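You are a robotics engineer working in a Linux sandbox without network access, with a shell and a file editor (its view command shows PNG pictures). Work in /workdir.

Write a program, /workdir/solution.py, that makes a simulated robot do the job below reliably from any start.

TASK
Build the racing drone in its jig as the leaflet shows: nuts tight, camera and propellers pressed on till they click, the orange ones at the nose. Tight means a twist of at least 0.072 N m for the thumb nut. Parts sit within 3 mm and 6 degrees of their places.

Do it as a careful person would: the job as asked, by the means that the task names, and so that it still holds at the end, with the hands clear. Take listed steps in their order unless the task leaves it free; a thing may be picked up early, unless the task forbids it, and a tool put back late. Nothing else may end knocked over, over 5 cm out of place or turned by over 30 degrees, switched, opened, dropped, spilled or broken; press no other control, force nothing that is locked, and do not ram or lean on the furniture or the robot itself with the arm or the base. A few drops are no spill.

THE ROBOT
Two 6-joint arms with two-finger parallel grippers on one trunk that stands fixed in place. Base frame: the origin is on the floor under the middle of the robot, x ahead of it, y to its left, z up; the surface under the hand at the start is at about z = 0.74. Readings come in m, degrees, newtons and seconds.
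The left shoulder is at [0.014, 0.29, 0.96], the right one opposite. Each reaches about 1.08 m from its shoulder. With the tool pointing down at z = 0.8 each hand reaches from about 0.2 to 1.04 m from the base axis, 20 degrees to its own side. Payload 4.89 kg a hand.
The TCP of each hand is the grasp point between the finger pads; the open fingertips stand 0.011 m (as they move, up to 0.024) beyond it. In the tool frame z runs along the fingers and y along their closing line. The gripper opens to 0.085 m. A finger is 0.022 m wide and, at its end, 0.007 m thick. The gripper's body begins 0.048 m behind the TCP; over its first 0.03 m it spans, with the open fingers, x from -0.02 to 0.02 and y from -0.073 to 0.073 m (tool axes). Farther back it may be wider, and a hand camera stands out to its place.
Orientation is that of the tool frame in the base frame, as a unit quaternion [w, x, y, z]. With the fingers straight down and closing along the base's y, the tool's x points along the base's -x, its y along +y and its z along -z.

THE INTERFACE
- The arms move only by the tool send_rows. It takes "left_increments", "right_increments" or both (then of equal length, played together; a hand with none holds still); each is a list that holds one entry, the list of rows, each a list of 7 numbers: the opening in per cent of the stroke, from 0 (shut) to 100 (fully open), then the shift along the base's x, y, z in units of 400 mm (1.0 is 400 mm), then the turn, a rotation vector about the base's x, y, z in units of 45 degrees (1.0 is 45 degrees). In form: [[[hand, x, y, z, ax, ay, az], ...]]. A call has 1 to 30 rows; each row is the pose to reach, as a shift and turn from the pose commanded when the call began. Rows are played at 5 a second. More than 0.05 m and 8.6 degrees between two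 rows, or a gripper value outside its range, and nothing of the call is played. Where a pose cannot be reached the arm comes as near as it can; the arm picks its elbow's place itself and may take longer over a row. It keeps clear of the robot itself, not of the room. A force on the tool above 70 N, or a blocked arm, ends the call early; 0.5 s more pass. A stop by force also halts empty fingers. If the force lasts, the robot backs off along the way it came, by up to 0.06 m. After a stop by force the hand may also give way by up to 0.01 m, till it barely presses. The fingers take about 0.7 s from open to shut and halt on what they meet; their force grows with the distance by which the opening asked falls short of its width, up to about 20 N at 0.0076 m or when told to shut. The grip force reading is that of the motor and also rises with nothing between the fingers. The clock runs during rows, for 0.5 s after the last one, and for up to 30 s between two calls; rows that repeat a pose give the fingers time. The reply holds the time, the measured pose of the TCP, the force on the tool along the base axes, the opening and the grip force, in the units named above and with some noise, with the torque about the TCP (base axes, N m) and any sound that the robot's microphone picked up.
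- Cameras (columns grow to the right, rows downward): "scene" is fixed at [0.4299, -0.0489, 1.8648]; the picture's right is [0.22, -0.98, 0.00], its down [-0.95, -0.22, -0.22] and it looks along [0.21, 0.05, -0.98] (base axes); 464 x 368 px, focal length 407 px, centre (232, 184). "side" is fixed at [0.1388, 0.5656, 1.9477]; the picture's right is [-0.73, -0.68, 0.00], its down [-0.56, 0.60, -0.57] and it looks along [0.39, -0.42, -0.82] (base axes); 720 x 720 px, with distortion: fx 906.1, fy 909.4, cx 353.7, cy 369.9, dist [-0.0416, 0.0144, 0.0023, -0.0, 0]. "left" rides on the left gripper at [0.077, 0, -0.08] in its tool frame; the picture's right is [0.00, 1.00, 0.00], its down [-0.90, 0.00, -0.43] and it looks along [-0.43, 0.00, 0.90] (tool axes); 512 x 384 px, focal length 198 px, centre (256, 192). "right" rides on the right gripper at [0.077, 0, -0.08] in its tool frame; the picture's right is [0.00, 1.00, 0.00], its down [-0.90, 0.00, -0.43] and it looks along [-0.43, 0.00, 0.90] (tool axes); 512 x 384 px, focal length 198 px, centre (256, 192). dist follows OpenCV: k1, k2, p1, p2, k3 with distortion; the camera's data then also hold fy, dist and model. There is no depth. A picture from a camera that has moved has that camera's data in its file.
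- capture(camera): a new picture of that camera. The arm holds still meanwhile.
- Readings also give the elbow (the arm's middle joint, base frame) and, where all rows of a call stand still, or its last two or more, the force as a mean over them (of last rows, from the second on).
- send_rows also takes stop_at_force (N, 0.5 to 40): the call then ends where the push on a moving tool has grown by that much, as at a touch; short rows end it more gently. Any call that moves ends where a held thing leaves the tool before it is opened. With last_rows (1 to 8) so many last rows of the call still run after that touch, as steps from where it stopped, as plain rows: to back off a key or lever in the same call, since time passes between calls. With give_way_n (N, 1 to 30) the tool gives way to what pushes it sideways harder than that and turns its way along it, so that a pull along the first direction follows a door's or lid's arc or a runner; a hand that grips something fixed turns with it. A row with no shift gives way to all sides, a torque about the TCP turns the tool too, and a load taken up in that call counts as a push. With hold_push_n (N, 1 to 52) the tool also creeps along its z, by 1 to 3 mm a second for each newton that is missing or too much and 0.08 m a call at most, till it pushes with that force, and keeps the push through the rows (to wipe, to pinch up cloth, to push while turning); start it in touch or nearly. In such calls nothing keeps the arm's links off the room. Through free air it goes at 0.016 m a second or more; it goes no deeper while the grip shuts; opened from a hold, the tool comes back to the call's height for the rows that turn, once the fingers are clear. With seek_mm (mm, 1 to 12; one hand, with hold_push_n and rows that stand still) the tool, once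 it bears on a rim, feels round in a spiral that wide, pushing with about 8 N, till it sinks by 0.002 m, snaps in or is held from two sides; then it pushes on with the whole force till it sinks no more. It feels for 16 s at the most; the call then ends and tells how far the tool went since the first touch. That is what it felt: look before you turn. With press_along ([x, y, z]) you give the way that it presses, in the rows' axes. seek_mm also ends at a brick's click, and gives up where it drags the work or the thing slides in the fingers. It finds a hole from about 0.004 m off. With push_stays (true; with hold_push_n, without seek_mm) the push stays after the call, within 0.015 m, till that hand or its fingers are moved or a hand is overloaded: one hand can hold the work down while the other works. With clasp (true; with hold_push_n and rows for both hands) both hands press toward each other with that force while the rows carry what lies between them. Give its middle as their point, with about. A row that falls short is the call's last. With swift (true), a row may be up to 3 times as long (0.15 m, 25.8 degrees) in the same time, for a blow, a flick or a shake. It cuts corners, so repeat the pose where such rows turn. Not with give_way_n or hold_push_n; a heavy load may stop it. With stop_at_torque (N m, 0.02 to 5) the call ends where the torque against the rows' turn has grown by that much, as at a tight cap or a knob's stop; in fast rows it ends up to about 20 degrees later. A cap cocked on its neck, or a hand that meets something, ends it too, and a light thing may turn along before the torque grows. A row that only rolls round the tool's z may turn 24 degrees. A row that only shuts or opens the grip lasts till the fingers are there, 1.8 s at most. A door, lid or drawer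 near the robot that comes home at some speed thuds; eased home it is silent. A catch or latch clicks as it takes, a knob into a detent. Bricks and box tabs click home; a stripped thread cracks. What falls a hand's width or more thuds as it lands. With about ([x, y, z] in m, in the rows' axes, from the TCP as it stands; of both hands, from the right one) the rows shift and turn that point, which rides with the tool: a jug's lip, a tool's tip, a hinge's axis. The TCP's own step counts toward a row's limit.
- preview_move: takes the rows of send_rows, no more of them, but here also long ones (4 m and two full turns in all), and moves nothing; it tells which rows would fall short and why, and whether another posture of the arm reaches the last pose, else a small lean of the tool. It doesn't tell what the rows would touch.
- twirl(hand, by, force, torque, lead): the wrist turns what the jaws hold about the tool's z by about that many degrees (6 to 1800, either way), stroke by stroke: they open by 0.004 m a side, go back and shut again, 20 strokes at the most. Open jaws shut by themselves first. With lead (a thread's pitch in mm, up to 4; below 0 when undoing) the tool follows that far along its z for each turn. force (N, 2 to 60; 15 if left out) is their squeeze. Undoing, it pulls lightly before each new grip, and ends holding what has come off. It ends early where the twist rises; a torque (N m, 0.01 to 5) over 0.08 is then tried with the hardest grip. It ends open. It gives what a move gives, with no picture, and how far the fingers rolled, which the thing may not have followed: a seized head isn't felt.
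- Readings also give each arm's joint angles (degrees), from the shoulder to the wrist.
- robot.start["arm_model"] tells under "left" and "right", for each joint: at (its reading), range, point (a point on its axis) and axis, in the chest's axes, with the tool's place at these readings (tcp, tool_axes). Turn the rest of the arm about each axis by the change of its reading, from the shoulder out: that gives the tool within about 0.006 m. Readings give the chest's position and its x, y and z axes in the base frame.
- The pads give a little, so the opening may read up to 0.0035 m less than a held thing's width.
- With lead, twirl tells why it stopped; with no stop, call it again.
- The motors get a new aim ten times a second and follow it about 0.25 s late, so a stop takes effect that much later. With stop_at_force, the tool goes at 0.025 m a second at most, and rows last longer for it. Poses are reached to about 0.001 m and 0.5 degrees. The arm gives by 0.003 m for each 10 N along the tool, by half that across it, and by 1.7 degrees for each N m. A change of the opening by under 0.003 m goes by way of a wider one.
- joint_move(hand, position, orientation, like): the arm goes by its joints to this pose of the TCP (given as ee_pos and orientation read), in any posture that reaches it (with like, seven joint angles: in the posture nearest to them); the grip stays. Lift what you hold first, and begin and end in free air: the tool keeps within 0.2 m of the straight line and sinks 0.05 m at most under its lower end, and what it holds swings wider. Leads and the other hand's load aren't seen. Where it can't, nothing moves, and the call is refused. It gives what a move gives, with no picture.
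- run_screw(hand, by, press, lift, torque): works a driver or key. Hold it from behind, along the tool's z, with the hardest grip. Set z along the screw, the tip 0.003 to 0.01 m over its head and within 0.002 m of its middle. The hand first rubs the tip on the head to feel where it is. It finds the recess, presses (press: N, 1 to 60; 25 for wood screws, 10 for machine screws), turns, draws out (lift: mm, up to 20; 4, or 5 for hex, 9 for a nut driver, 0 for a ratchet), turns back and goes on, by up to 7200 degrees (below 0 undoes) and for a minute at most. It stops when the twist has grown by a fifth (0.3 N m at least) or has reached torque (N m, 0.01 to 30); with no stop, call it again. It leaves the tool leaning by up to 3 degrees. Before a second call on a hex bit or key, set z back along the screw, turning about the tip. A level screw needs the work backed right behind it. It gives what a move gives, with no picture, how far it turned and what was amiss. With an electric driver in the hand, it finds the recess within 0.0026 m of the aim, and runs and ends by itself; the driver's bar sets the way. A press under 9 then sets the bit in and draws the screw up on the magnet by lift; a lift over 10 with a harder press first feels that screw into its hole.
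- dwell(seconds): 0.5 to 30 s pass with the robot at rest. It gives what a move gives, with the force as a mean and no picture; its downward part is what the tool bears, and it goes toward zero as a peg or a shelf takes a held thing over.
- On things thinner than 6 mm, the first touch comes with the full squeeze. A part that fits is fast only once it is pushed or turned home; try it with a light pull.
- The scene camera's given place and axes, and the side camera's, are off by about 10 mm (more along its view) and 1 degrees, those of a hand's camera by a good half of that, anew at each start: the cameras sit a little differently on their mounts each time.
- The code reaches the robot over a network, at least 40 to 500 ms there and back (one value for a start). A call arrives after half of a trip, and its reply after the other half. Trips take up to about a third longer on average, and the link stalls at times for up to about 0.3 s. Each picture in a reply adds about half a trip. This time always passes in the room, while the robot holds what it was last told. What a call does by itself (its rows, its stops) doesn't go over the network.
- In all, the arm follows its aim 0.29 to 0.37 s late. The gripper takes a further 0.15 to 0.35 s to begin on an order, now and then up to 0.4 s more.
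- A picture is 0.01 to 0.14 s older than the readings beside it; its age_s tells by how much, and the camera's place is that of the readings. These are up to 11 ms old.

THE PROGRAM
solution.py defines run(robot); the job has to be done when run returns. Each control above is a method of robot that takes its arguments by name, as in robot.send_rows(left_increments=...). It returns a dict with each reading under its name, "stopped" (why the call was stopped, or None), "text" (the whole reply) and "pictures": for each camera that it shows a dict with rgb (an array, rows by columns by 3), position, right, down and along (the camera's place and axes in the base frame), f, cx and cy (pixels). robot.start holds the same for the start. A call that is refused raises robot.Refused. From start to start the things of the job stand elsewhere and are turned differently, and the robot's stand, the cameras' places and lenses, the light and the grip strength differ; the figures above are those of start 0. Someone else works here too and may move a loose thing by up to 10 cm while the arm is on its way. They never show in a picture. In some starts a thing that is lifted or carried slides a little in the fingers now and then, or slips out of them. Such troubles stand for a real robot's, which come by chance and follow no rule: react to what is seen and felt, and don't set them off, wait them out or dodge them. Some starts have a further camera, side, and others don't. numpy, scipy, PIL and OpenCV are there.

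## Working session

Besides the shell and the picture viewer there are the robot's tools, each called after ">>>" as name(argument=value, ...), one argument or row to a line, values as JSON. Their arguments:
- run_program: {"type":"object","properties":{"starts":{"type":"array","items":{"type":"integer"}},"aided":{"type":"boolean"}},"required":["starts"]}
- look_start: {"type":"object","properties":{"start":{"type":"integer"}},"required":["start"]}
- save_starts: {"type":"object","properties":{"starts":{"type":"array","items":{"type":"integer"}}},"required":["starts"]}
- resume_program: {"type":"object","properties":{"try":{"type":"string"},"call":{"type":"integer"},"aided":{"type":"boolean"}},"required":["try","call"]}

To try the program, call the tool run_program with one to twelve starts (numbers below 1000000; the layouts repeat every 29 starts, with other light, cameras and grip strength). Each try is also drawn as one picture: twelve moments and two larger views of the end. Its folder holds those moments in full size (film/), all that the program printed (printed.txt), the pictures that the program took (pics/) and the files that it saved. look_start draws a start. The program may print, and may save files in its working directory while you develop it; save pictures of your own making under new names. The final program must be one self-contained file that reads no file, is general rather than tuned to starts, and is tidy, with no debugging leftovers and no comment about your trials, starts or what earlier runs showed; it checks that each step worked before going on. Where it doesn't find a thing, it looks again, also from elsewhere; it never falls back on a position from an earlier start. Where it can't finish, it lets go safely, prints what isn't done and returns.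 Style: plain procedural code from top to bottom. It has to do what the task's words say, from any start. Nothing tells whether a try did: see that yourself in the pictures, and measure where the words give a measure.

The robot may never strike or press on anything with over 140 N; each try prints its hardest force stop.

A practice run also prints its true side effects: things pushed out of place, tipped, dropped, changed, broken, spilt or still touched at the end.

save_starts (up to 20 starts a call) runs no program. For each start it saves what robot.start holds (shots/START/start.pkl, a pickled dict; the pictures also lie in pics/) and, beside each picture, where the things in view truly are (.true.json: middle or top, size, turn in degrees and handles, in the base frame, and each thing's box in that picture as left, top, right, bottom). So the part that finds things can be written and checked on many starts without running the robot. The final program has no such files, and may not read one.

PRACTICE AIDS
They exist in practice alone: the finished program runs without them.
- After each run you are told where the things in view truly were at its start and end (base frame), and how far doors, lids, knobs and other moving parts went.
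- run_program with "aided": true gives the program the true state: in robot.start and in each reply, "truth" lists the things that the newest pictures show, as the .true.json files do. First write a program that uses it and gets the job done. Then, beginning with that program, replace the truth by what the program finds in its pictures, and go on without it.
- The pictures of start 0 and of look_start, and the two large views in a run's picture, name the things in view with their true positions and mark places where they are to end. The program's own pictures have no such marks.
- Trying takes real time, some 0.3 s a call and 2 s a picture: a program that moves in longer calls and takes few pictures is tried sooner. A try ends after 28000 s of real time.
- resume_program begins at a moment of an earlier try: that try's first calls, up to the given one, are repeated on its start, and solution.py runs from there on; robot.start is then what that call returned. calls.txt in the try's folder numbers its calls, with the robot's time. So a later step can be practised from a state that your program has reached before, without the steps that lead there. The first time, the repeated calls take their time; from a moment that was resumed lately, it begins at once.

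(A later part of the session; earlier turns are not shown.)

```bash
cd /workdir; ls; cat mk.sh; wc -l src/*.py; ls runs 2>/dev/null | tail -30
```

```text
__pycache__
dev
mk.sh
pics
runs
shots
solution.py
src
start0
tmp
#!/bin/bash
# mk.sh dev [checkpoint] | mk.sh final
cd /workdir/src
if [ "$1" = final ]; then cat [a-w]_*.py | grep -v '# dev$' > ../solution.py
else cat [a-w]_*.py $EXTRA z_log.py > ../solution.py; [ -n "$2" ] && echo "RESUME = '/workdir/runs/$2.pkl'" >> ../solution.py; fi
python3 -m py_compile ../solution.py
  234 src/a_base.py
  146 src/b_shapes.py
  204 src/c_sight.py
   98 src/d_jig.py
  162 src/e_stock.py
  211 src/f_plan.py
  381 src/g_work.py
   20 src/x1.py
   26 src/x2.py
   32 src/x3.py
   16 src/x4.py
    9 src/x5.py
  130 src/x6.py
   39 src/x7.py
   48 src/x8.py
   29 src/x_common.py
   54 src/z_log.py
 1839 total
013_start11
013_start12
013_start13
013_start15
013_start16
013_start17
013_start2
013_start3
013_start5
013_start6
013_start7
013_start8
014_start18
014_start20
014_start21
014_start22
014_start24
014_start25
014_start26
014_start28
014_start43
014_start48
014_start52
014_start56
015_start18
016_start47
016_start51
016_start72
016_start81
017_start20
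```

```bash
cd /workdir; cat src/g_work.py
```

```text
# ---------------------------------------------------------------- picking a part up

def examine(pictures, part):
    """Measures a part from close by. Tells whether it lies as it was thought to."""
    if not any(part is other for other in W["loose"]):
        return False
    shape, before, middle = SHAPES[part["kind"]], part["frame"], middle_of(part)
    if len(pictures) == 1:
        ways = [likeness(pictures[0], shape, turned(before, middle, (0, 0, yaw)), 10) for yaw in ALL_ROUND]
    else:
        sight = middle - lens_at(pictures[0])[:3, 3]
        ways = [likeness(pictures[1], shape, pose(sight * rise / sight[2]) @ before) for rise in (0, -9, -6, -3, 3, 6, 9)]
    part["frame"] = best_of((score + 0.1 * (number == 0), frame) for number, (score, frame) in enumerate(ways))[1]
    measure(pictures, part)
    print("  examine", part["kind"], np.round([ways[0][0], max(way[0] for way in ways)], 2), xyz(part["frame"]), round(part["score"], 2), "moved", middle_of(part) - middle, "raw", round(part["raw"], 1))  # dev
    if part["score"] < 0.3:
        W["loose"] = without(W["loose"], part)
        take_stock(pictures[-1:])
    return part["score"] >= 0.3 and length(middle_of(part) - middle) < 15 and apart(before, part["frame"])[1] < 20


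def beside(hand, tool, width, far):
    """A free pose to the near or the far side of another, for a second view of what lies under it."""
    sides = [tool @ pose((0, shift, 0)) for shift in (80, -80)]
    sides.sort(key=lambda side: apart(side, W["aim"][hand])[0], reverse=far)
    return next((side for side in sides if reachable(hand, side)
                 and not struck_by(apply(raised(side, -4), hand_points(width)), 11, None)), tool)


def pick_up(move, attempt):
    """Looks at a part from two places, grips it and lifts it. Tells whether the hand holds it."""
    part, hand, width, hold = move["part"], move["hand"], move["width"], move["hold"]
    above = overhead(part["frame"] @ hold, hand_points(width))
    travel(hand, beside(hand, above, width, attempt % 3 == 2), width + OPENING)
    tag("A " + part["kind"])  # dev
    pictures = [look(hand)]
    take_stock(pictures)
    if not examine(pictures, part):
        return False
    travel(hand, raised(part["frame"] @ hold, 26))
    tag("B " + part["kind"])  # dev
    pictures.append(look(hand))
    if not examine(pictures, part):
        return False
    draw_relief()
    grip = part["frame"] @ hold
    if cost_of_pose(hand, grip, width, part)[0] > 100:
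        print("  no room")  # dev
        return False
    glide(hand, raised(grip, 16), rest=0)
    touched = glide(hand, grip, step=4, stop_at_force=4)["stopped"]
    if not (touched and W["tool"][hand][2, 3] > grip[2, 3] + 1.5) and settle(hand, grip, 0.9):
        squeeze(hand, 0)
        say(hand, "shut")  # dev
        if (0.55 * width if move["rough"] else width - 3) < W["gap"][hand] < width + 3:
            slip = (inverse(grip) @ W["tool"][hand])[:3, 3]
            load = {"kind": part["kind"], "hold": hold @ pose(slip * (1, 0, 1)), "width": W["gap"][hand]}
            W["load"][hand], W["loose"] = load, without(W["loose"], part)
            load["seen"] = seen_in_hand(hand, inverse(load["hold"]))[0]
            glide(hand, raised(W["aim"][hand], 10), step=5, rest=0)
            return True
        squeeze(hand, width + OPENING)
    say(hand, "grip failed")  # dev
    part.setdefault("failures", []).append(hold)
    return False


def seen_in_hand(hand, before):
    """The load's pose in the tool's frame as a new picture shows it, and how many pixels that is from another pose."""
    tag("load " + W["load"][hand]["kind"])  # dev
    picture, shape = look(hand), SHAPES[W["load"][hand]["kind"]]
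    tool = tool_at(picture)
    frame, _, met = fit([picture], shape, tool @ before, (2, 0.5, 2, 1, 4, 4), tool @ PINCH, spans=(7, 5, 3, 2, 2))
    points = edges_of(picture, shape, frame, lens_at(picture), 2)[0]
    shifts = length(pixels_of(picture, apply(frame, points)) - pixels_of(picture, apply(tool @ before, points)))
    change = inverse(PINCH) @ inverse(tool) @ frame @ inverse(before) @ PINCH  # dev
    print("  load", "seen" in W["load"][hand], change[:3, 3], turn_of(change), round(met, 2), "px", np.round(shifts.sum() / max(len(shifts), 1), 2))  # dev
    return inverse(tool) @ frame, shifts.mean() if met > 0.2 and len(shifts) else np.inf


def has_slid(hand):
    """Whether the load no longer sits in the fingers as it was gripped."""
    return seen_in_hand(hand, W["load"][hand]["seen"])[1] > 1.8


def still_holds(hand):
    """Whether a hand has its load. One that has lost it is opened."""
    if abs(W["gap"][hand] - W["load"][hand]["width"]) > 3:
        say(hand, "LOST")  # dev
        W["load"][hand] = None
        squeeze(hand, 30)
    return W["load"][hand] is not None


# ---------------------------------------------------------------- putting a part down or on

def let_go(hand, frame):
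    """Opens the fingers and lifts them clear. Gives the part as it should now stand."""
    load, W["load"][hand] = W["load"][hand], None
    squeeze(hand, load["width"] + OPENING)
    glide(hand, raised(W["aim"][hand], 10), raised(W["aim"][hand], 40), step=15)
    return {"kind": load["kind"], "frame": frame, "score": SURE}


def put_down(hand, goal):
    """Stands the load on the table."""
    tool = goal @ W["load"][hand]["hold"]
    travel(hand, raised(tool, 18))
    if still_holds(hand):
        has_slid(hand)  # dev
        lower(hand, [(tool[2, 3] + 6, 3), (tool[2, 3] - 6, 1.5)], 2.5)
        say(hand, f"put down {W['tool'][hand][2, 3] - tool[2, 3]:.1f}")  # dev
        W["loose"].append(let_go(hand, goal))


def set_aside(hand):
    """Stands the load on the handiest free spot."""
    load = W["load"][hand]
    draw_relief()
    goals = sum(free_spots({"kind": load["kind"], "frame": W["tool"][hand] @ inverse(load["hold"])}), [])
    put_down(hand, min(goals, key=lambda goal: cost_of_pose(hand, goal @ load["hold"], round(load["width"]), None)[0]
                       + cost_of_going(hand, goal @ load["hold"])))


SEATING = {  # heights over the seat: where a part meets its stud or socket, where that guides it, and where it rests
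    "arm": (48, 20, 0), "speed controller": (24, 19, 0), "flight controller": (15, 10, 0), "camera": (7.5, 4, 0),
    "standoff": (42, 33, 0), "top plate": (12, 7, 0), "nut": (8.5, 6.5, 3.3),
    "orange propeller": (9, 4, 0), "teal propeller": (9, 4, 0),
}
TIGHT = 0.12  # N m


def slip_on(hand, goal):
    """Lowers the load over its studs or into its socket, feeling for them where it bears on a rim.
    Tells whether it has gone onto them."""
    (entry, guided, rest), level = SEATING[W["load"][hand]["kind"]], goal[2, 3]
    settle(hand, raised(goal, entry + 4), 0.4 if entry < 10 else 0.7)
    say(hand, "settled")  # dev
    touched = lower(hand, [(level + entry - 3, 1), (level + rest + 3, 3), (level + rest - 4, 1)])
    height = W["tool"][hand][2, 3] - level
    say(hand, f"touch {height - rest:.1f} side {W['tool'][hand][:2, 3] - goal[:2, 3]}")  # dev
    for _ in range(3):
        if height < rest + 1.6 or abs(W["gap"][hand] - W["load"][hand]["width"]) > 3:
            break
        play(hand, [W["aim"][hand]] * 3, hold_push_n=6, seek_mm=3, press_along=[0, 0, -1])
        before, height = height, W["tool"][hand][2, 3] - level
        say(hand, f"seek {height - rest:.1f} side {W['tool'][hand][:2, 3] - goal[:2, 3]}")  # dev
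        if height > before - 1.5:
            break
    return touched and rest - 2.5 < height < guided


def clicks(kind):
    return kind == "camera" or kind.endswith("propeller")


def press_home(hand):
    """Presses the load down, harder each time, until it clicks. Tells whether it did."""
    for force in (10, 18, 26):
        if "snap" not in W["heard"] and "click" not in W["heard"]:
            lower(hand, [(W["tool"][hand][2, 3] - 5 - force / 3, 1)], force)
            say(hand, f"press {force}")  # dev
    return "snap" in W["heard"] or "click" in W["heard"]


def stroke(hand):
    """Opens the fingers, rolls them back, grips a nut lightly and rolls it clockwise until it resists.
    Tells whether it did."""
    start = W["aim"][hand]
    back = 160 - posture(hand, start)["pan"] * SIDE[hand] - unwound_yaw(hand, start)
    rows = [[gap / 0.85, 0, 0, 0, 0, 0, float(yaw) / 45]
            for gap, first, last in ((20, 0, back), (10.5, back, back - 320))
            for yaw in np.linspace(first, last, int(abs(last - first) / 23.9) + 2)]
    reply = note(W["robot"].send_rows(**{hand + "_increments": [rows]}, stop_at_torque=0.05))
    W["aim"][hand] = W["tool"][hand] if reply["stopped"] else turned(start, start[:3, 3], (0, 0, back - 320))
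    W["grip"][hand] = rows[-1][0]
    say(hand, f"stroke {W['tool'][hand][:3, 3]}")  # dev
    return bool(reply["stopped"])


def tighten(hand, goal):
    """Runs a nut down its stud with a light grip, then twists it tight. Tells whether it is tight."""
    squeeze(hand, 20)
    glide(hand, hand_pose(raised(goal, 0.8)[:3, 3], yaw_and_lean(W["aim"][hand])[0]), rest=1)
    for _ in range(8):
        resisted = stroke(hand)
        if W["gap"][hand] < 12:
            return False
        if resisted:
            break
    for _ in range(3):
        reply = note(W["robot"].twirl(hand=hand, by=720, force=15, torque=TIGHT, lead=0.5))
        W["aim"][hand] = W["tool"][hand]
        say(hand, f"twirl {W['tool'][hand][2, 3] - goal[2, 3]:.1f}")  # dev
        if reply["stopped"]:
            return "torque" in reply["stopped"]
    return False


def shows(picture, part):
    """Whether a picture shows a part where it should be."""
    shape = SHAPES[part["kind"]]
    frame, _, met = fit([picture], shape, part["frame"], (2, 2, 0, 0, 0, 3))
    print("  seated", xyz(inverse(part["frame"]) @ frame), round(met, 2), round(likeness(picture, shape, frame)[0], 2))  # dev
    return max(likeness(picture, shape, frame)[0], met - 0.4) > 0.25 and apart(frame, part["frame"])[0] < 5


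def sits(hand, part):
    """Whether a part is seen in its seat, from where the hand is or else from farther up."""
    tag("seated " + part["kind"])  # dev
    if shows(look(hand), part):
        return True
    tag("seated again")  # dev
    picture = view(middle_of(part), 190)
    return picture is not None and shows(picture, part)


def put_on(hand, seat, askew, wary):
    """Puts the load in its seat and fastens it; a seat that is askew is drawn back by that shift.
    Tells whether the part is there. If not, it is a loose part again."""
    kind, goal = W["load"][hand]["kind"], seat @ W["load"][hand]["hold"]
    hover = raised(goal, SEATING[kind][0] + 9)
    travel(hand, hover)
    if not still_holds(hand):
        return False
    W["heard"] = ""
    if (wary and has_slid(hand)) or not slip_on(hand, goal):
        say(hand, "NOT ON")  # dev
        if still_holds(hand):
            tag("not on"); look(hand)  # dev
            glide(hand, raised(W["aim"][hand], hover[2, 3] - W["aim"][hand][2, 3]), step=3, rest=0)
            set_aside(hand)
        return False
    fast = tighten(hand, goal) if kind == "nut" else not clicks(kind) or press_home(hand)
    if fast and length(askew) > 1.4:
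        glide(hand, pose(-askew) @ raised(W["aim"][hand], 0.5), step=1, stop_at_force=4)
        say(hand, f"straightened {askew}")  # dev
        seat = pose(-askew) @ seat
    part = let_go(hand, seat)
    if not sits(hand, part):
        print("  NOT SEATED")  # dev
        return False
    if kind == "nut" and not fast:
        W["loose"].append({**part, "frame": raised(seat, SEATING[kind][2])})
        return False
    W["built"].append({**part, "fast": fast})
    return True


# ---------------------------------------------------------------- the job

def steps():
    """The leaflet's steps: the kind of part, and the poses that it may have in its seat."""
    jig = W["jig"]
    return ([("arm", [jig @ flat(0, 0, 24.7, yaw)]) for yaw in (-45, 45, -135, 135)]
            + [("speed controller", [jig @ flat(0, 0, 30.3)]), ("flight controller", [jig @ flat(0, 0, 39.5)]),
               ("camera", [jig @ flat(-50.8, 0, 24.8)])]
            + [("standoff", [jig @ flat(34 * x, 34 * y, 30.2, yaw) for yaw in ALL_ROUND]) for x, y in CORNERS]
            + [("top plate", [jig @ flat(0, 0, 60.5, yaw) for yaw in (0, 180)])]
            + [("nut", [jig @ flat(34 * x, 34 * y, 63.7, yaw) for yaw in ALL_ROUND]) for x, y in CORNERS]
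            + [(("teal" if abs(yaw) < 90 else "orange") + " propeller",
                [jig @ flat(0, 0, 0, yaw) @ flat(125, 0, 49.8, turn) for turn in (0, 180)])
               for yaw in (45, -45, 135, -135)])


def motor_shift(seat):
    """How far a picture shows a motor from its place: the arms have some play on their studs."""
    tag("motor")  # dev
    picture = view(seat[:3, 3], 150)
    if picture:
        frame, _, met = fit([picture], WINDINGS, seat, (3, 3, 0, 0, 0, 0), spans=(8, 6, 4, 3, 2, 2))
        print("  motor", (frame - seat)[:2, 3], round(met, 2))  # dev
        if met > 0.5:
            return (frame - seat)[:3, 3]
    return np.zeros(3)


def hunt(kind, near):
    """Looks over the bench for a kind of part, first round a place."""
    places = CELLS[::45, ::55][W["bare"][::45, ::55]]
    for place in [near[:2], *places[length(places - near[:2]).argsort()]]:
        tag("hunt " + kind)  # dev
        picture = view(np.append(place, W["table"]), 280)
        if picture:
            take_stock([picture])
        print("  hunt", kind, place, picture is not None)  # dev
        if of_kind(W["loose"], kind):
            return True
    return False


def next_move(kind, seats):
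    """The move that seats a part of a kind, or else one that makes way for it; and whether it is the former."""
    draw_relief()
    parts = of_kind(W["loose"], kind)
    move = best_move(parts, seats, (0,) if kind == "nut" else FINE_PITCHES)
    final = move is not None
    for part in sorted(parts, key=lambda part: len(part.get("failures", []))):
        move = move or move_aside(part, seats)
    for depth in range(3 * (move is not None)):
        part = move["part"]
        others = move["in the way"] + crowding(part, part["frame"], 2, 10) + crowding(part, move["goal"], 5, 0)
        if not depth:
            others += [other for other in without(W["loose"], part) if floor_under(middle_of(other)) > W["table"]]
        clearing = next(filter(None, map(move_aside, others)), None)
        if clearing:
            move, final = clearing, False
    return move, final


def install(kind, seats):
    """Brings a part of a kind to its seat. Tells whether it is there."""
    near, misses = W["jig"][:3, 3], 0
    for attempt in range(14):
        if not of_kind(W["loose"], kind) and not hunt(kind, near):
            return False
        askew = motor_shift(seats[0]) if kind.endswith("propeller") else np.zeros(3)
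        move, final = next_move(kind, [pose(askew) @ seat for seat in seats])
        if move is None:
            print("NO MOVE", [xyz(part["frame"]) for part in of_kind(W["loose"], kind)])  # dev
            return False
        hand, near = move["hand"], middle_of(move["part"])
        print("MOVE", move["part"]["kind"], hand, "final" if final else "aside", round(move["cost"]), xyz(move["part"]["frame"]), "tool", np.r_[yaw_and_lean(move["part"]["frame"] @ move["hold"])], "->", xyz(move["goal"]), np.r_[yaw_and_lean(move["goal"] @ move["hold"])])  # dev
        if not pick_up(move, attempt):
            continue
        if not final:
            put_down(hand, move["goal"])
        elif put_on(hand, move["goal"], askew, misses % 3 < 2):
            return True
        near, misses = W["tool"][hand][:3, 3], misses + final
    return False


def prepare():
    """Finds the jig, sights in both cameras and takes stock of the bench."""
    if resumed():  # dev
        return True  # dev
    if not find_jig():
        return False
    round_jig, over_bench = [], []
    for hand in HANDS:
        tag("cal")  # dev
        round_jig += sight_in(hand)
        tag("survey")  # dev
        over_bench += survey(hand)
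        park(hand)
    take_stock(over_bench)
    map_bench(over_bench + round_jig)
    print("jig", xyz(W["jig"]), "stock", [(part["kind"], round(float(part["score"]), 2)) for part in W["loose"]])  # dev
    return len(W["sighted"]) == 2


def build():
    """Goes through the leaflet's steps. Gives the parts that are not in place."""
    if not prepare():
        return ["all parts, as the jig was not found"]
    for kind, seats in steps()[len(W["built"]):]:
        checkpoint()  # dev
        if not install(kind, seats):
            if skip(kind, seats):  # dev
                continue  # dev
            break
    return [kind for kind, _ in steps()[len(W["built"]):]]


def run(robot):
    begin(robot)
    try:
        missing = build()
    except robot.Refused as refusal:
        missing = [f"all after the first {len(W['built'])} parts, as a move was refused: {refusal}"]
    for hand in HANDS:
        W["aim"][hand] = W["tool"][hand]
        if W["load"][hand]:
            set_aside(hand)
    for hand in HANDS:
        park(hand)
    missing += [f"{part['kind']} (no click was heard)" for part in W["built"] if not part["fast"]]
    print("Not done: " + ", ".join(missing) if missing else "The drone is built.")
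```

```bash
cd /workdir; cat src/a_base.py src/z_log.py src/x8.py src/x7.py
```

```text
"""Builds the racing drone in its jig. Lengths are in mm and angles in degrees; poses are 4 x 4 matrices."""
from functools import lru_cache
from itertools import product

import cv2
import numpy as np
from scipy.ndimage import map_coordinates
from scipy.spatial.transform import Rotation

HANDS = ("left", "right")
SIDE = {"left": 1, "right": -1}
CORNERS = ((1, 1), (-1, 1), (-1, -1), (1, -1))
W = {}  # all that is known of the robot and the bench


# ---------------------------------------------------------------- poses

def pose(place=(0, 0, 0), turn=(0, 0, 0)):
    """The pose at a place, turned by a rotation vector."""
    result = np.eye(4)
    result[:3, :3] = cv2.Rodrigues(np.radians(turn, dtype=float))[0]
    result[:3, 3] = place
    return result


def flat(x, y, z, yaw=0.0):
    return pose((x, y, z), (0, 0, yaw))


def inverse(frame):
    return np.linalg.inv(frame)


def apply(frame, points):
    return np.asarray(points, float) @ frame[:3, :3].T + frame[:3, 3]


def turn_of(frame):
    return Rotation.from_matrix(frame[:3, :3]).as_rotvec(degrees=True)


def yaw_of(frame):
    return np.degrees(np.arctan2(frame[1, 0] - frame[0, 1], frame[0, 0] + frame[1, 1]))


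def raised(frame, height):
    return pose((0, 0, height)) @ frame


def turned(frame, pivot, turn):
    """A pose turned about a point, by a rotation vector in the base's axes."""
    return pose(pivot, turn) @ pose(-np.asarray(pivot)) @ frame


def length(vector):
    return np.sqrt(np.square(vector).sum(-1))


def cross(first, second):
    return np.array([first[k - 2] * second[k - 1] - first[k - 1] * second[k - 2] for k in range(3)])


def unit(vector):
    return vector / (length(vector)[..., None] + 1e-12)


def wrapped(angle):
    return (angle + 180) % 360 - 180


def apart(first, second):
    """The distance and the angle between two poses."""
    return length(first[:3, 3] - second[:3, 3]), length(turn_of(first @ inverse(second)))


DOWN = pose(turn=(0, 180, 0))
LENS = pose((77, 0, -80), (0, -25.45, 0)) @ flat(0, 0, 0, 90)
PINCH = pose((0, 0, 21))  # where the fingertips hold a part


def hand_pose(place, yaw=0.0, lean=(0, 0)):
    """The tool pointing down with its camera behind it as seen along yaw, then leant about the base's x and y."""
    return pose(place, (lean[0], lean[1], 0)) @ flat(0, 0, 0, yaw) @ DOWN


def yaw_and_lean(tool):
    axis = cross((0, 0, -1), tool[:3, 2])
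    lean = unit(axis) * np.degrees(np.arctan2(length(axis), -tool[2, 2]))
    return yaw_of(pose(turn=-lean) @ tool @ DOWN), lean[:2]


def reach_of_tips(gap):
    """How far the fingertips stand beyond the TCP at an opening."""
    return np.sqrt(57.5 ** 2 - (gap / 2 - 5.5) ** 2) - 33.0


# ---------------------------------------------------------------- the arms

UPPER_ARM, FOREARM, WRIST_OFFSET, WRIST_LINK, HAND_LENGTH = 425.0, 392.0, 134.0, 100.0, 242.0


def posture(hand, tool):
    """How the arm stands with its tool at a pose: spare reach, two joint angles and balls that enclose its links."""
    mirror = np.array([1, -SIDE[hand], 1])
    root = W["root"][hand] * mirror
    tip, ahead, fingers = tool[:3, 3] * mirror, -tool[:3, 0] * mirror, tool[:3, 2] * mirror
    wrist = tip - HAND_LENGTH * fingers
    out = wrist - root
    pan = np.arctan2(out[1], out[0]) - np.arcsin(min(1.0, WRIST_OFFSET / length(out[:2])))
    along, inward = np.array([np.cos(pan), np.sin(pan), 0]), np.array([-np.sin(pan), np.cos(pan), 0])
    link = unit(cross(fingers, inward))
    knuckle = wrist - WRIST_LINK * link
    run, rise = (knuckle - root) @ along, knuckle[2] - root[2]
    span = np.hypot(run, rise)
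    bend = np.arccos(np.clip((span ** 2 - UPPER_ARM ** 2 - FOREARM ** 2) / (2 * UPPER_ARM * FOREARM), -1, 1))
    lift = np.arctan2(run, rise) - np.arctan2(FOREARM * np.sin(bend), UPPER_ARM + FOREARM * np.cos(bend))
    elbow = root + UPPER_ARM * (np.sin(lift) * along + np.array([0, 0, np.cos(lift)]))
    roll = np.arctan2(cross(link, ahead) @ fingers, link @ ahead)
    balls = np.array([elbow - 5 * inward, knuckle - 147 * inward, knuckle - 10 * link, wrist - 20 * fingers,
                      wrist + 80 * fingers]) * mirror
    return {"spare": UPPER_ARM + FOREARM - span, "pan": np.degrees(pan), "roll": np.degrees(roll),
            "balls": balls, "radii": np.array([58, 45, 45, 45, 45])}


def reachable(hand, tool):
    """Whether the arm gets its tool to a pose, and keeps off the walls there."""
    stance = posture(hand, tool)
    sideways = stance["balls"][:, 1] * SIDE[hand] + stance["radii"]
    return stance["spare"] > 8 and abs(stance["roll"]) < 168 and sideways.max() < W["wall"][hand] - 15


def unwound_yaw(hand, tool):
    """The tool's yaw, counted so that the last joint gets from one such yaw to any other within its range."""
    stance = posture(hand, tool)
    near = (stance["roll"] - stance["pan"]) * SIDE[hand]
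    return near + wrapped(yaw_and_lean(tool)[0] - near)


def note(reply):
    """Takes in the readings of a reply. After a stop, both arms go on from where they are."""
    W["reply"] = reply
    W["heard"] += str(reply.get("heard", ""))
    for hand in HANDS:
        w, x, y, z = reply[hand + "_orientation"]
        turn = Rotation.from_quat([x, y, z, w]).as_rotvec(degrees=True)
        W["tool"][hand] = pose(1000 * np.array(reply[hand + "_ee_pos"]), turn)
        W["gap"][hand] = 1000 * reply[hand + "_finger_gap"]
        W["force"][hand] = np.array(reply[hand + "_wrist_force"])
    if reply.get("stopped"):
        W["aim"] = dict(W["tool"])
    return reply


def play(hand, path, gap=None, **options):
    """Moves the tool through the poses of a path, a row each, until something stops it."""
    if gap is not None:
        W["grip"][hand] = float(np.clip(gap / 0.85, 0, 100))
    for first in range(0, len(path), 22):
        part, start = path[first:first + 22], W["aim"][hand]
        rows = [[W["grip"][hand], *((goal[:3, 3] - start[:3, 3]) / 400).tolist(),
                 *(turn_of(goal @ inverse(start)) / 45).tolist()] for goal in part]
        reply = note(W["robot"].send_rows(**{hand + "_increments": [rows]}, **options))
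        W["aim"][hand] = part[-1]
        distance, angle = apart(part[-1], W["tool"][hand])
        settled = first + 22 >= len(path)
        if reply["stopped"] or "hold_push_n" in options or (settled and (distance > 8 or angle > 3)):
            W["aim"][hand] = W["tool"][hand]
            break
    return reply


def line(hand, start, goal, step=40.0):
    """The poses on the straight way from one pose to another."""
    yaws = unwound_yaw(hand, start), unwound_yaw(hand, goal)
    leans = yaw_and_lean(start)[1], yaw_and_lean(goal)[1]
    turning = np.hypot(yaws[1] - yaws[0], length(leans[1] - leans[0]))
    count = int(np.ceil(max(apart(start, goal)[0] / step, turning / 7.5, 1)))
    return [hand_pose(start[:3, 3] * (1 - t) + goal[:3, 3] * t, yaws[0] * (1 - t) + yaws[1] * t,
                      leans[0] * (1 - t) + leans[1] * t) for t in np.arange(1, count + 1) / count]


def glide(hand, *goals, gap=None, step=40.0, rest=2, **options):
    """Moves straight from goal to goal and rests at the last one for some rows."""
    path = [W["aim"][hand]]
    for goal in goals:
        path += line(hand, path[-1], goal, step)
    return play(hand, path[1:] + [path[-1]] * rest, gap, **options)


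def settle(hand, goal, tolerance):
    """Brings the tool closely to a pose. The arm ignores very small steps, so it backs off and comes again."""
    for attempt in range(5):
        distance, angle = apart(W["tool"][hand], goal)
        if distance < tolerance and angle < 0.45:
            break
        if attempt:
            miss = 0.7 * (W["tool"][hand][:3, 3] - goal[:3, 3])
            W["aim"][hand] = pose(miss) @ turned(goal, goal[:3, 3], 0.7 * turn_of(W["tool"][hand] @ inverse(goal)))
        play(hand, [raised(goal @ flat(0, 0, 0, 1.3), 3), goal, goal, goal])
    return apart(W["tool"][hand], goal)[0] < 2


def lower(hand, stages, force=3.0):
    """Goes straight down until it touches, in stages: each a height and the step by which it is approached."""
    path, top = [W["aim"][hand]], W["tool"][hand][2, 3]
    for height, step in stages:
        if height < top:
            path += line(hand, path[-1], raised(path[-1], height - top), step)
            top = height
    return bool(play(hand, path[1:] + path[-1:], stop_at_force=force)["stopped"])


def squeeze(hand, gap):
    """Opens or shuts the fingers and waits for them."""
    return play(hand, [W["aim"][hand]] * 4, gap)


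def park(hand):
    """Takes a hand up and back, out of the other one's way."""
    rest = hand_pose((420, 330 * SIDE[hand], W["table"] + 290))
    if apart(W["aim"][hand], rest)[0] > 20:
        glide(hand, raised(W["aim"][hand], max(0, W["table"] + 170 - W["aim"][hand][2, 3])), rest, gap=85, rest=0)


def begin(robot):
    W.clear()
    W.update(robot=robot, heard="", tool={}, gap={}, force={}, mount={hand: np.eye(4) for hand in HANDS},
             offsets={hand: [] for hand in HANDS}, tint={hand: TABLE_RGB for hand in HANDS}, sighted=set(),
             wall={hand: np.inf for hand in HANDS}, table=740.0, loose=[], built=[], load={hand: None for hand in HANDS})
    start = note(robot.start)
    W["aim"] = dict(W["tool"])
    W["grip"] = {hand: min(100.0, W["gap"][hand] / 0.85) for hand in HANDS}
    W["root"] = {hand: 1000 * (np.array(start["arm_model"][hand]["point"][0]) + start["chest position"])
                 for hand in HANDS}


# ---- development only
import pickle as _pk, time as _tm, traceback as _tb, sys as _sys, os as _os
np.set_printoptions(suppress=True, linewidth=170, precision=2)
class _Log:
    n = 0
    def clear(s): s.n = 0
    def append(s, e):
        name, kw, r = e; s.n += name not in ("tag", "start")
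        if isinstance(r, dict) and r.get("pictures"):
            r = dict(r, pictures={k: dict(p, rgb=cv2.imencode(".png", p["rgb"])[1].tobytes()) for k, p in r["pictures"].items()})
        with open("log.pk2", "wb" if name == "start" else "ab") as f: _pk.dump((name, kw, r), f)
LOG = _Log()
RESUME = None
class _Spy:
    def __init__(s, robot):
        s._r = robot; s.start = robot.start; s.Refused = robot.Refused; LOG.append(("start", {}, robot.start))
    def __getattr__(s, name):
        def call(**kw):
            try:
                t0 = _tm.time(); r = getattr(s._r, name)(**kw); r["real"] = _tm.time() - t0
            except s.Refused as e:
                LOG.append((name, kw, {"refused": str(e)})); raise
            LOG.append((name, kw, r)); return r
        return call
def tag(t): LOG.append(("tag", {}, t))
def xyz(f): return np.r_[f[:3, 3], yaw_of(f)]
def _n(): return LOG.n + W.get("n0", 0)
def extra(r): return [l for l in r["text"].split("\n") if not l.startswith(("left_", "right_", "chest", "clock", "stops so")) and "joints allow" not in l]
def say(hand, t=""):
    r = W["reply"]; e = W["tool"][hand][:3, 3] - W["aim"][hand][:3, 3]
    print(f"  #{_n()} t={r['clock']} r={r.get('real', 0):.0f} {t}: err", e, "F", W["force"][hand], "T", r[hand + "_torque"], "gap", round(W["gap"][hand], 1), *[x.replace("the force on the tool changed by as much as was asked; the commanded pose now lies on the row's line, as far along as the tool got", "FORCE") for x in extra(r)])
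def checkpoint():
    print("CHECKPOINT", _n(), "built", len(W["built"]), "cpu", round(_tm.process_time()))
    keep = {k: v for k, v in W.items() if k not in ("robot", "reply", "heights", "owners", "costs", "drawn")}
    if "bench" in keep: keep["bench"] = keep["bench"][::4, ::4].copy()
    _pk.dump(keep, open(f"ck{_n()}.pkl", "wb"))
def resumed():
    if not RESUME: return False
    W.update(_pk.load(open(RESUME, "rb"))); W["bench"] = np.kron(W["bench"], np.ones((4, 4))).astype(np.float32)
    W["n0"] = int(RESUME.split("ck")[-1][:-4]); note(W["robot"].start)
    return True
_run = run
def run(robot):
    t = _tm.time(); out = _sys.stdout; _sys.stdout = open("out.txt", "w", buffering=1)
    try:
        _run(_Spy(robot))
    except Exception:
        _tb.print_exc(file=_sys.stdout); _tb.print_exc(limit=-2, file=out)
    finally:
        _sys.stdout.close(); _sys.stdout = out
        import resource; print("MB", resource.getrusage(0).ru_maxrss // 1024, "real", round(_tm.time() - t), "cpu", round(_tm.process_time()), "".join(open("out.txt").readlines()[-1:])[:300])
def skip(kind, seats): return False


SIDES = shape_of(box(DARK, (-22, 22), (-42, 42), (21, 24.5), "top"))
SIDES["mark_colours"] = SIDES["mark_colours"][np.abs(SIDES["marks"][:, 0, 1]) > 41.9]
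SIDES["marks"] = SIDES["marks"][np.abs(SIDES["marks"][:, 0, 1]) > 41.9]


def motors(hand, text):
    tag("motors")
    travel(hand, view_of(apply(W["jig"], (0, 0, 50)), 0, 200, 12), 20)
    p = look(hand); o = []
    for yaw in (45, 135, -135, -45):
        seat = W["jig"] @ flat(0, 0, 0, yaw) @ flat(125, 0, 49.8)
        f, _, met = fit([p], WINDINGS, seat, (3, 3, 0, 0, 0, 0), spans=(8, 6, 4, 3, 2, 2))
        o.append((inverse(seat) @ f)[:2, 3])
    r, t = np.array(o).T
    t = t - (np.roll(r, -1) - np.roll(r, 1)) / 2
    f, _, met = fit([p], SIDES, W["jig"], (0, 3, 0, 0, 0, 3)); f = xyz(inverse(W["jig"]) @ f)
    g, _, met = fit([p], SHAPES["top plate"], W["jig"] @ flat(0, 0, 60.5), (3, 3, 0, 0, 0, 3))
    print(f"motors {text:12}", "rel", (t - 2.18 * f[3]).round(1), "frame", np.round([(r[0] - r[1] - r[2] + r[3]) / 2.83, f[1], f[3]], 2), "top", xyz(inverse(W["jig"]) @ g)[[0, 1, 3]])


def tighten(hand, goal):
    def back():
        travel(hand, raised(at, 15), 20); glide(hand, at, step=5, rest=1)
        print("   axis off", W["tool"][hand][:3, 3] - at[:3, 3])
    def peek(text):
        squeeze(hand, 20); glide(hand, raised(W["aim"][hand], 20), step=10, rest=0); motors(hand, text)
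    at = hand_pose(raised(goal, 0.8)[:3, 3], yaw_and_lean(W["aim"][hand])[0])
    peek("slipped on"); back()
    for k in range(8):
        resisted = stroke(hand)
        if k in (0, 2, 5) or resisted:
            peek(f"stroke {k + 1}"); back()
        if resisted:
            break
    reply = note(W["robot"].twirl(hand=hand, by=720, force=15, torque=TIGHT, lead=0.5))
    W["aim"][hand] = W["tool"][hand]
    say(hand, "twirl"); peek("twirl")
    return True


def build():
    prepare()
    motors("right", "start")
    for kind, seats in steps()[12:14]:
        install(kind, seats)
    return []


def motors():
    tag("motors")
    hand = "right"
    travel(hand, view_of(apply(W["jig"], (0, 0, 50)), 0, 230, 8), 85)
    p = look(hand); o = []
    for yaw in (45, 135, -135, -45):
        seat = W["jig"] @ flat(0, 0, 0, yaw) @ flat(125, 0, 49.8)
        f, _, met = fit([p], WINDINGS, seat, (3, 3, 0, 0, 0, 0), spans=(8, 6, 4, 3, 2, 2))
        o.append(f"{yaw}: {(inverse(seat) @ f)[:2, 3]} {met:.1f}")
    f, _, met = fit([p], SHAPES["top plate"], W["jig"] @ flat(0, 0, 60.5), (3, 3, 0, 0, 0, 3))
    g, _, met = fit([p], SHAPES["jig"], W["jig"], (3, 3, 0, 0, 0, 3))
    print("motors", *o, "top", xyz(inverse(W["jig"]) @ f), "jig", xyz(inverse(W["jig"]) @ g))


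_install = install
def install(kind, seats):
    if 11 <= len(W["built"]) <= 16: motors()
    if len(W["built"]) == 16:
        vise()
        return False
    return _install(kind, seats)


def vise():
    hand = "right"
    for yaw in (45, 135, -135, -45):
        arm = W["jig"] @ flat(0, 0, 24.7, yaw)
        tools = [arm @ hold_at(125, 26, 12, y, 0) for y in (0, 180)]
        tool = min((t for t in tools if reachable(hand, t)), key=lambda t: cost_of_going(hand, t))
        travel(hand, raised(tool, 20), 46)
        glide(hand, tool, step=4, stop_at_force=4); settle(hand, tool, 0.5); say(hand, f"at {yaw}")
        for gap in (38, 34.5, 31, 27.5, 24):
            r = play(hand, [W["aim"][hand]] * 6, gap)
            print(gap, round(W["gap"][hand], 1), "F", np.array(r[hand + "_mean force"]) @ arm[:3, :3], "off", (W["tool"][hand][:3, 3] - tool[:3, 3]) @ arm[:3, :3], "T", r[hand + "_torque"])
            if length(np.array(r[hand + "_mean force"])) > 9: break
        squeeze(hand, 46); glide(hand, raised(tool, 30))
        motors()
```

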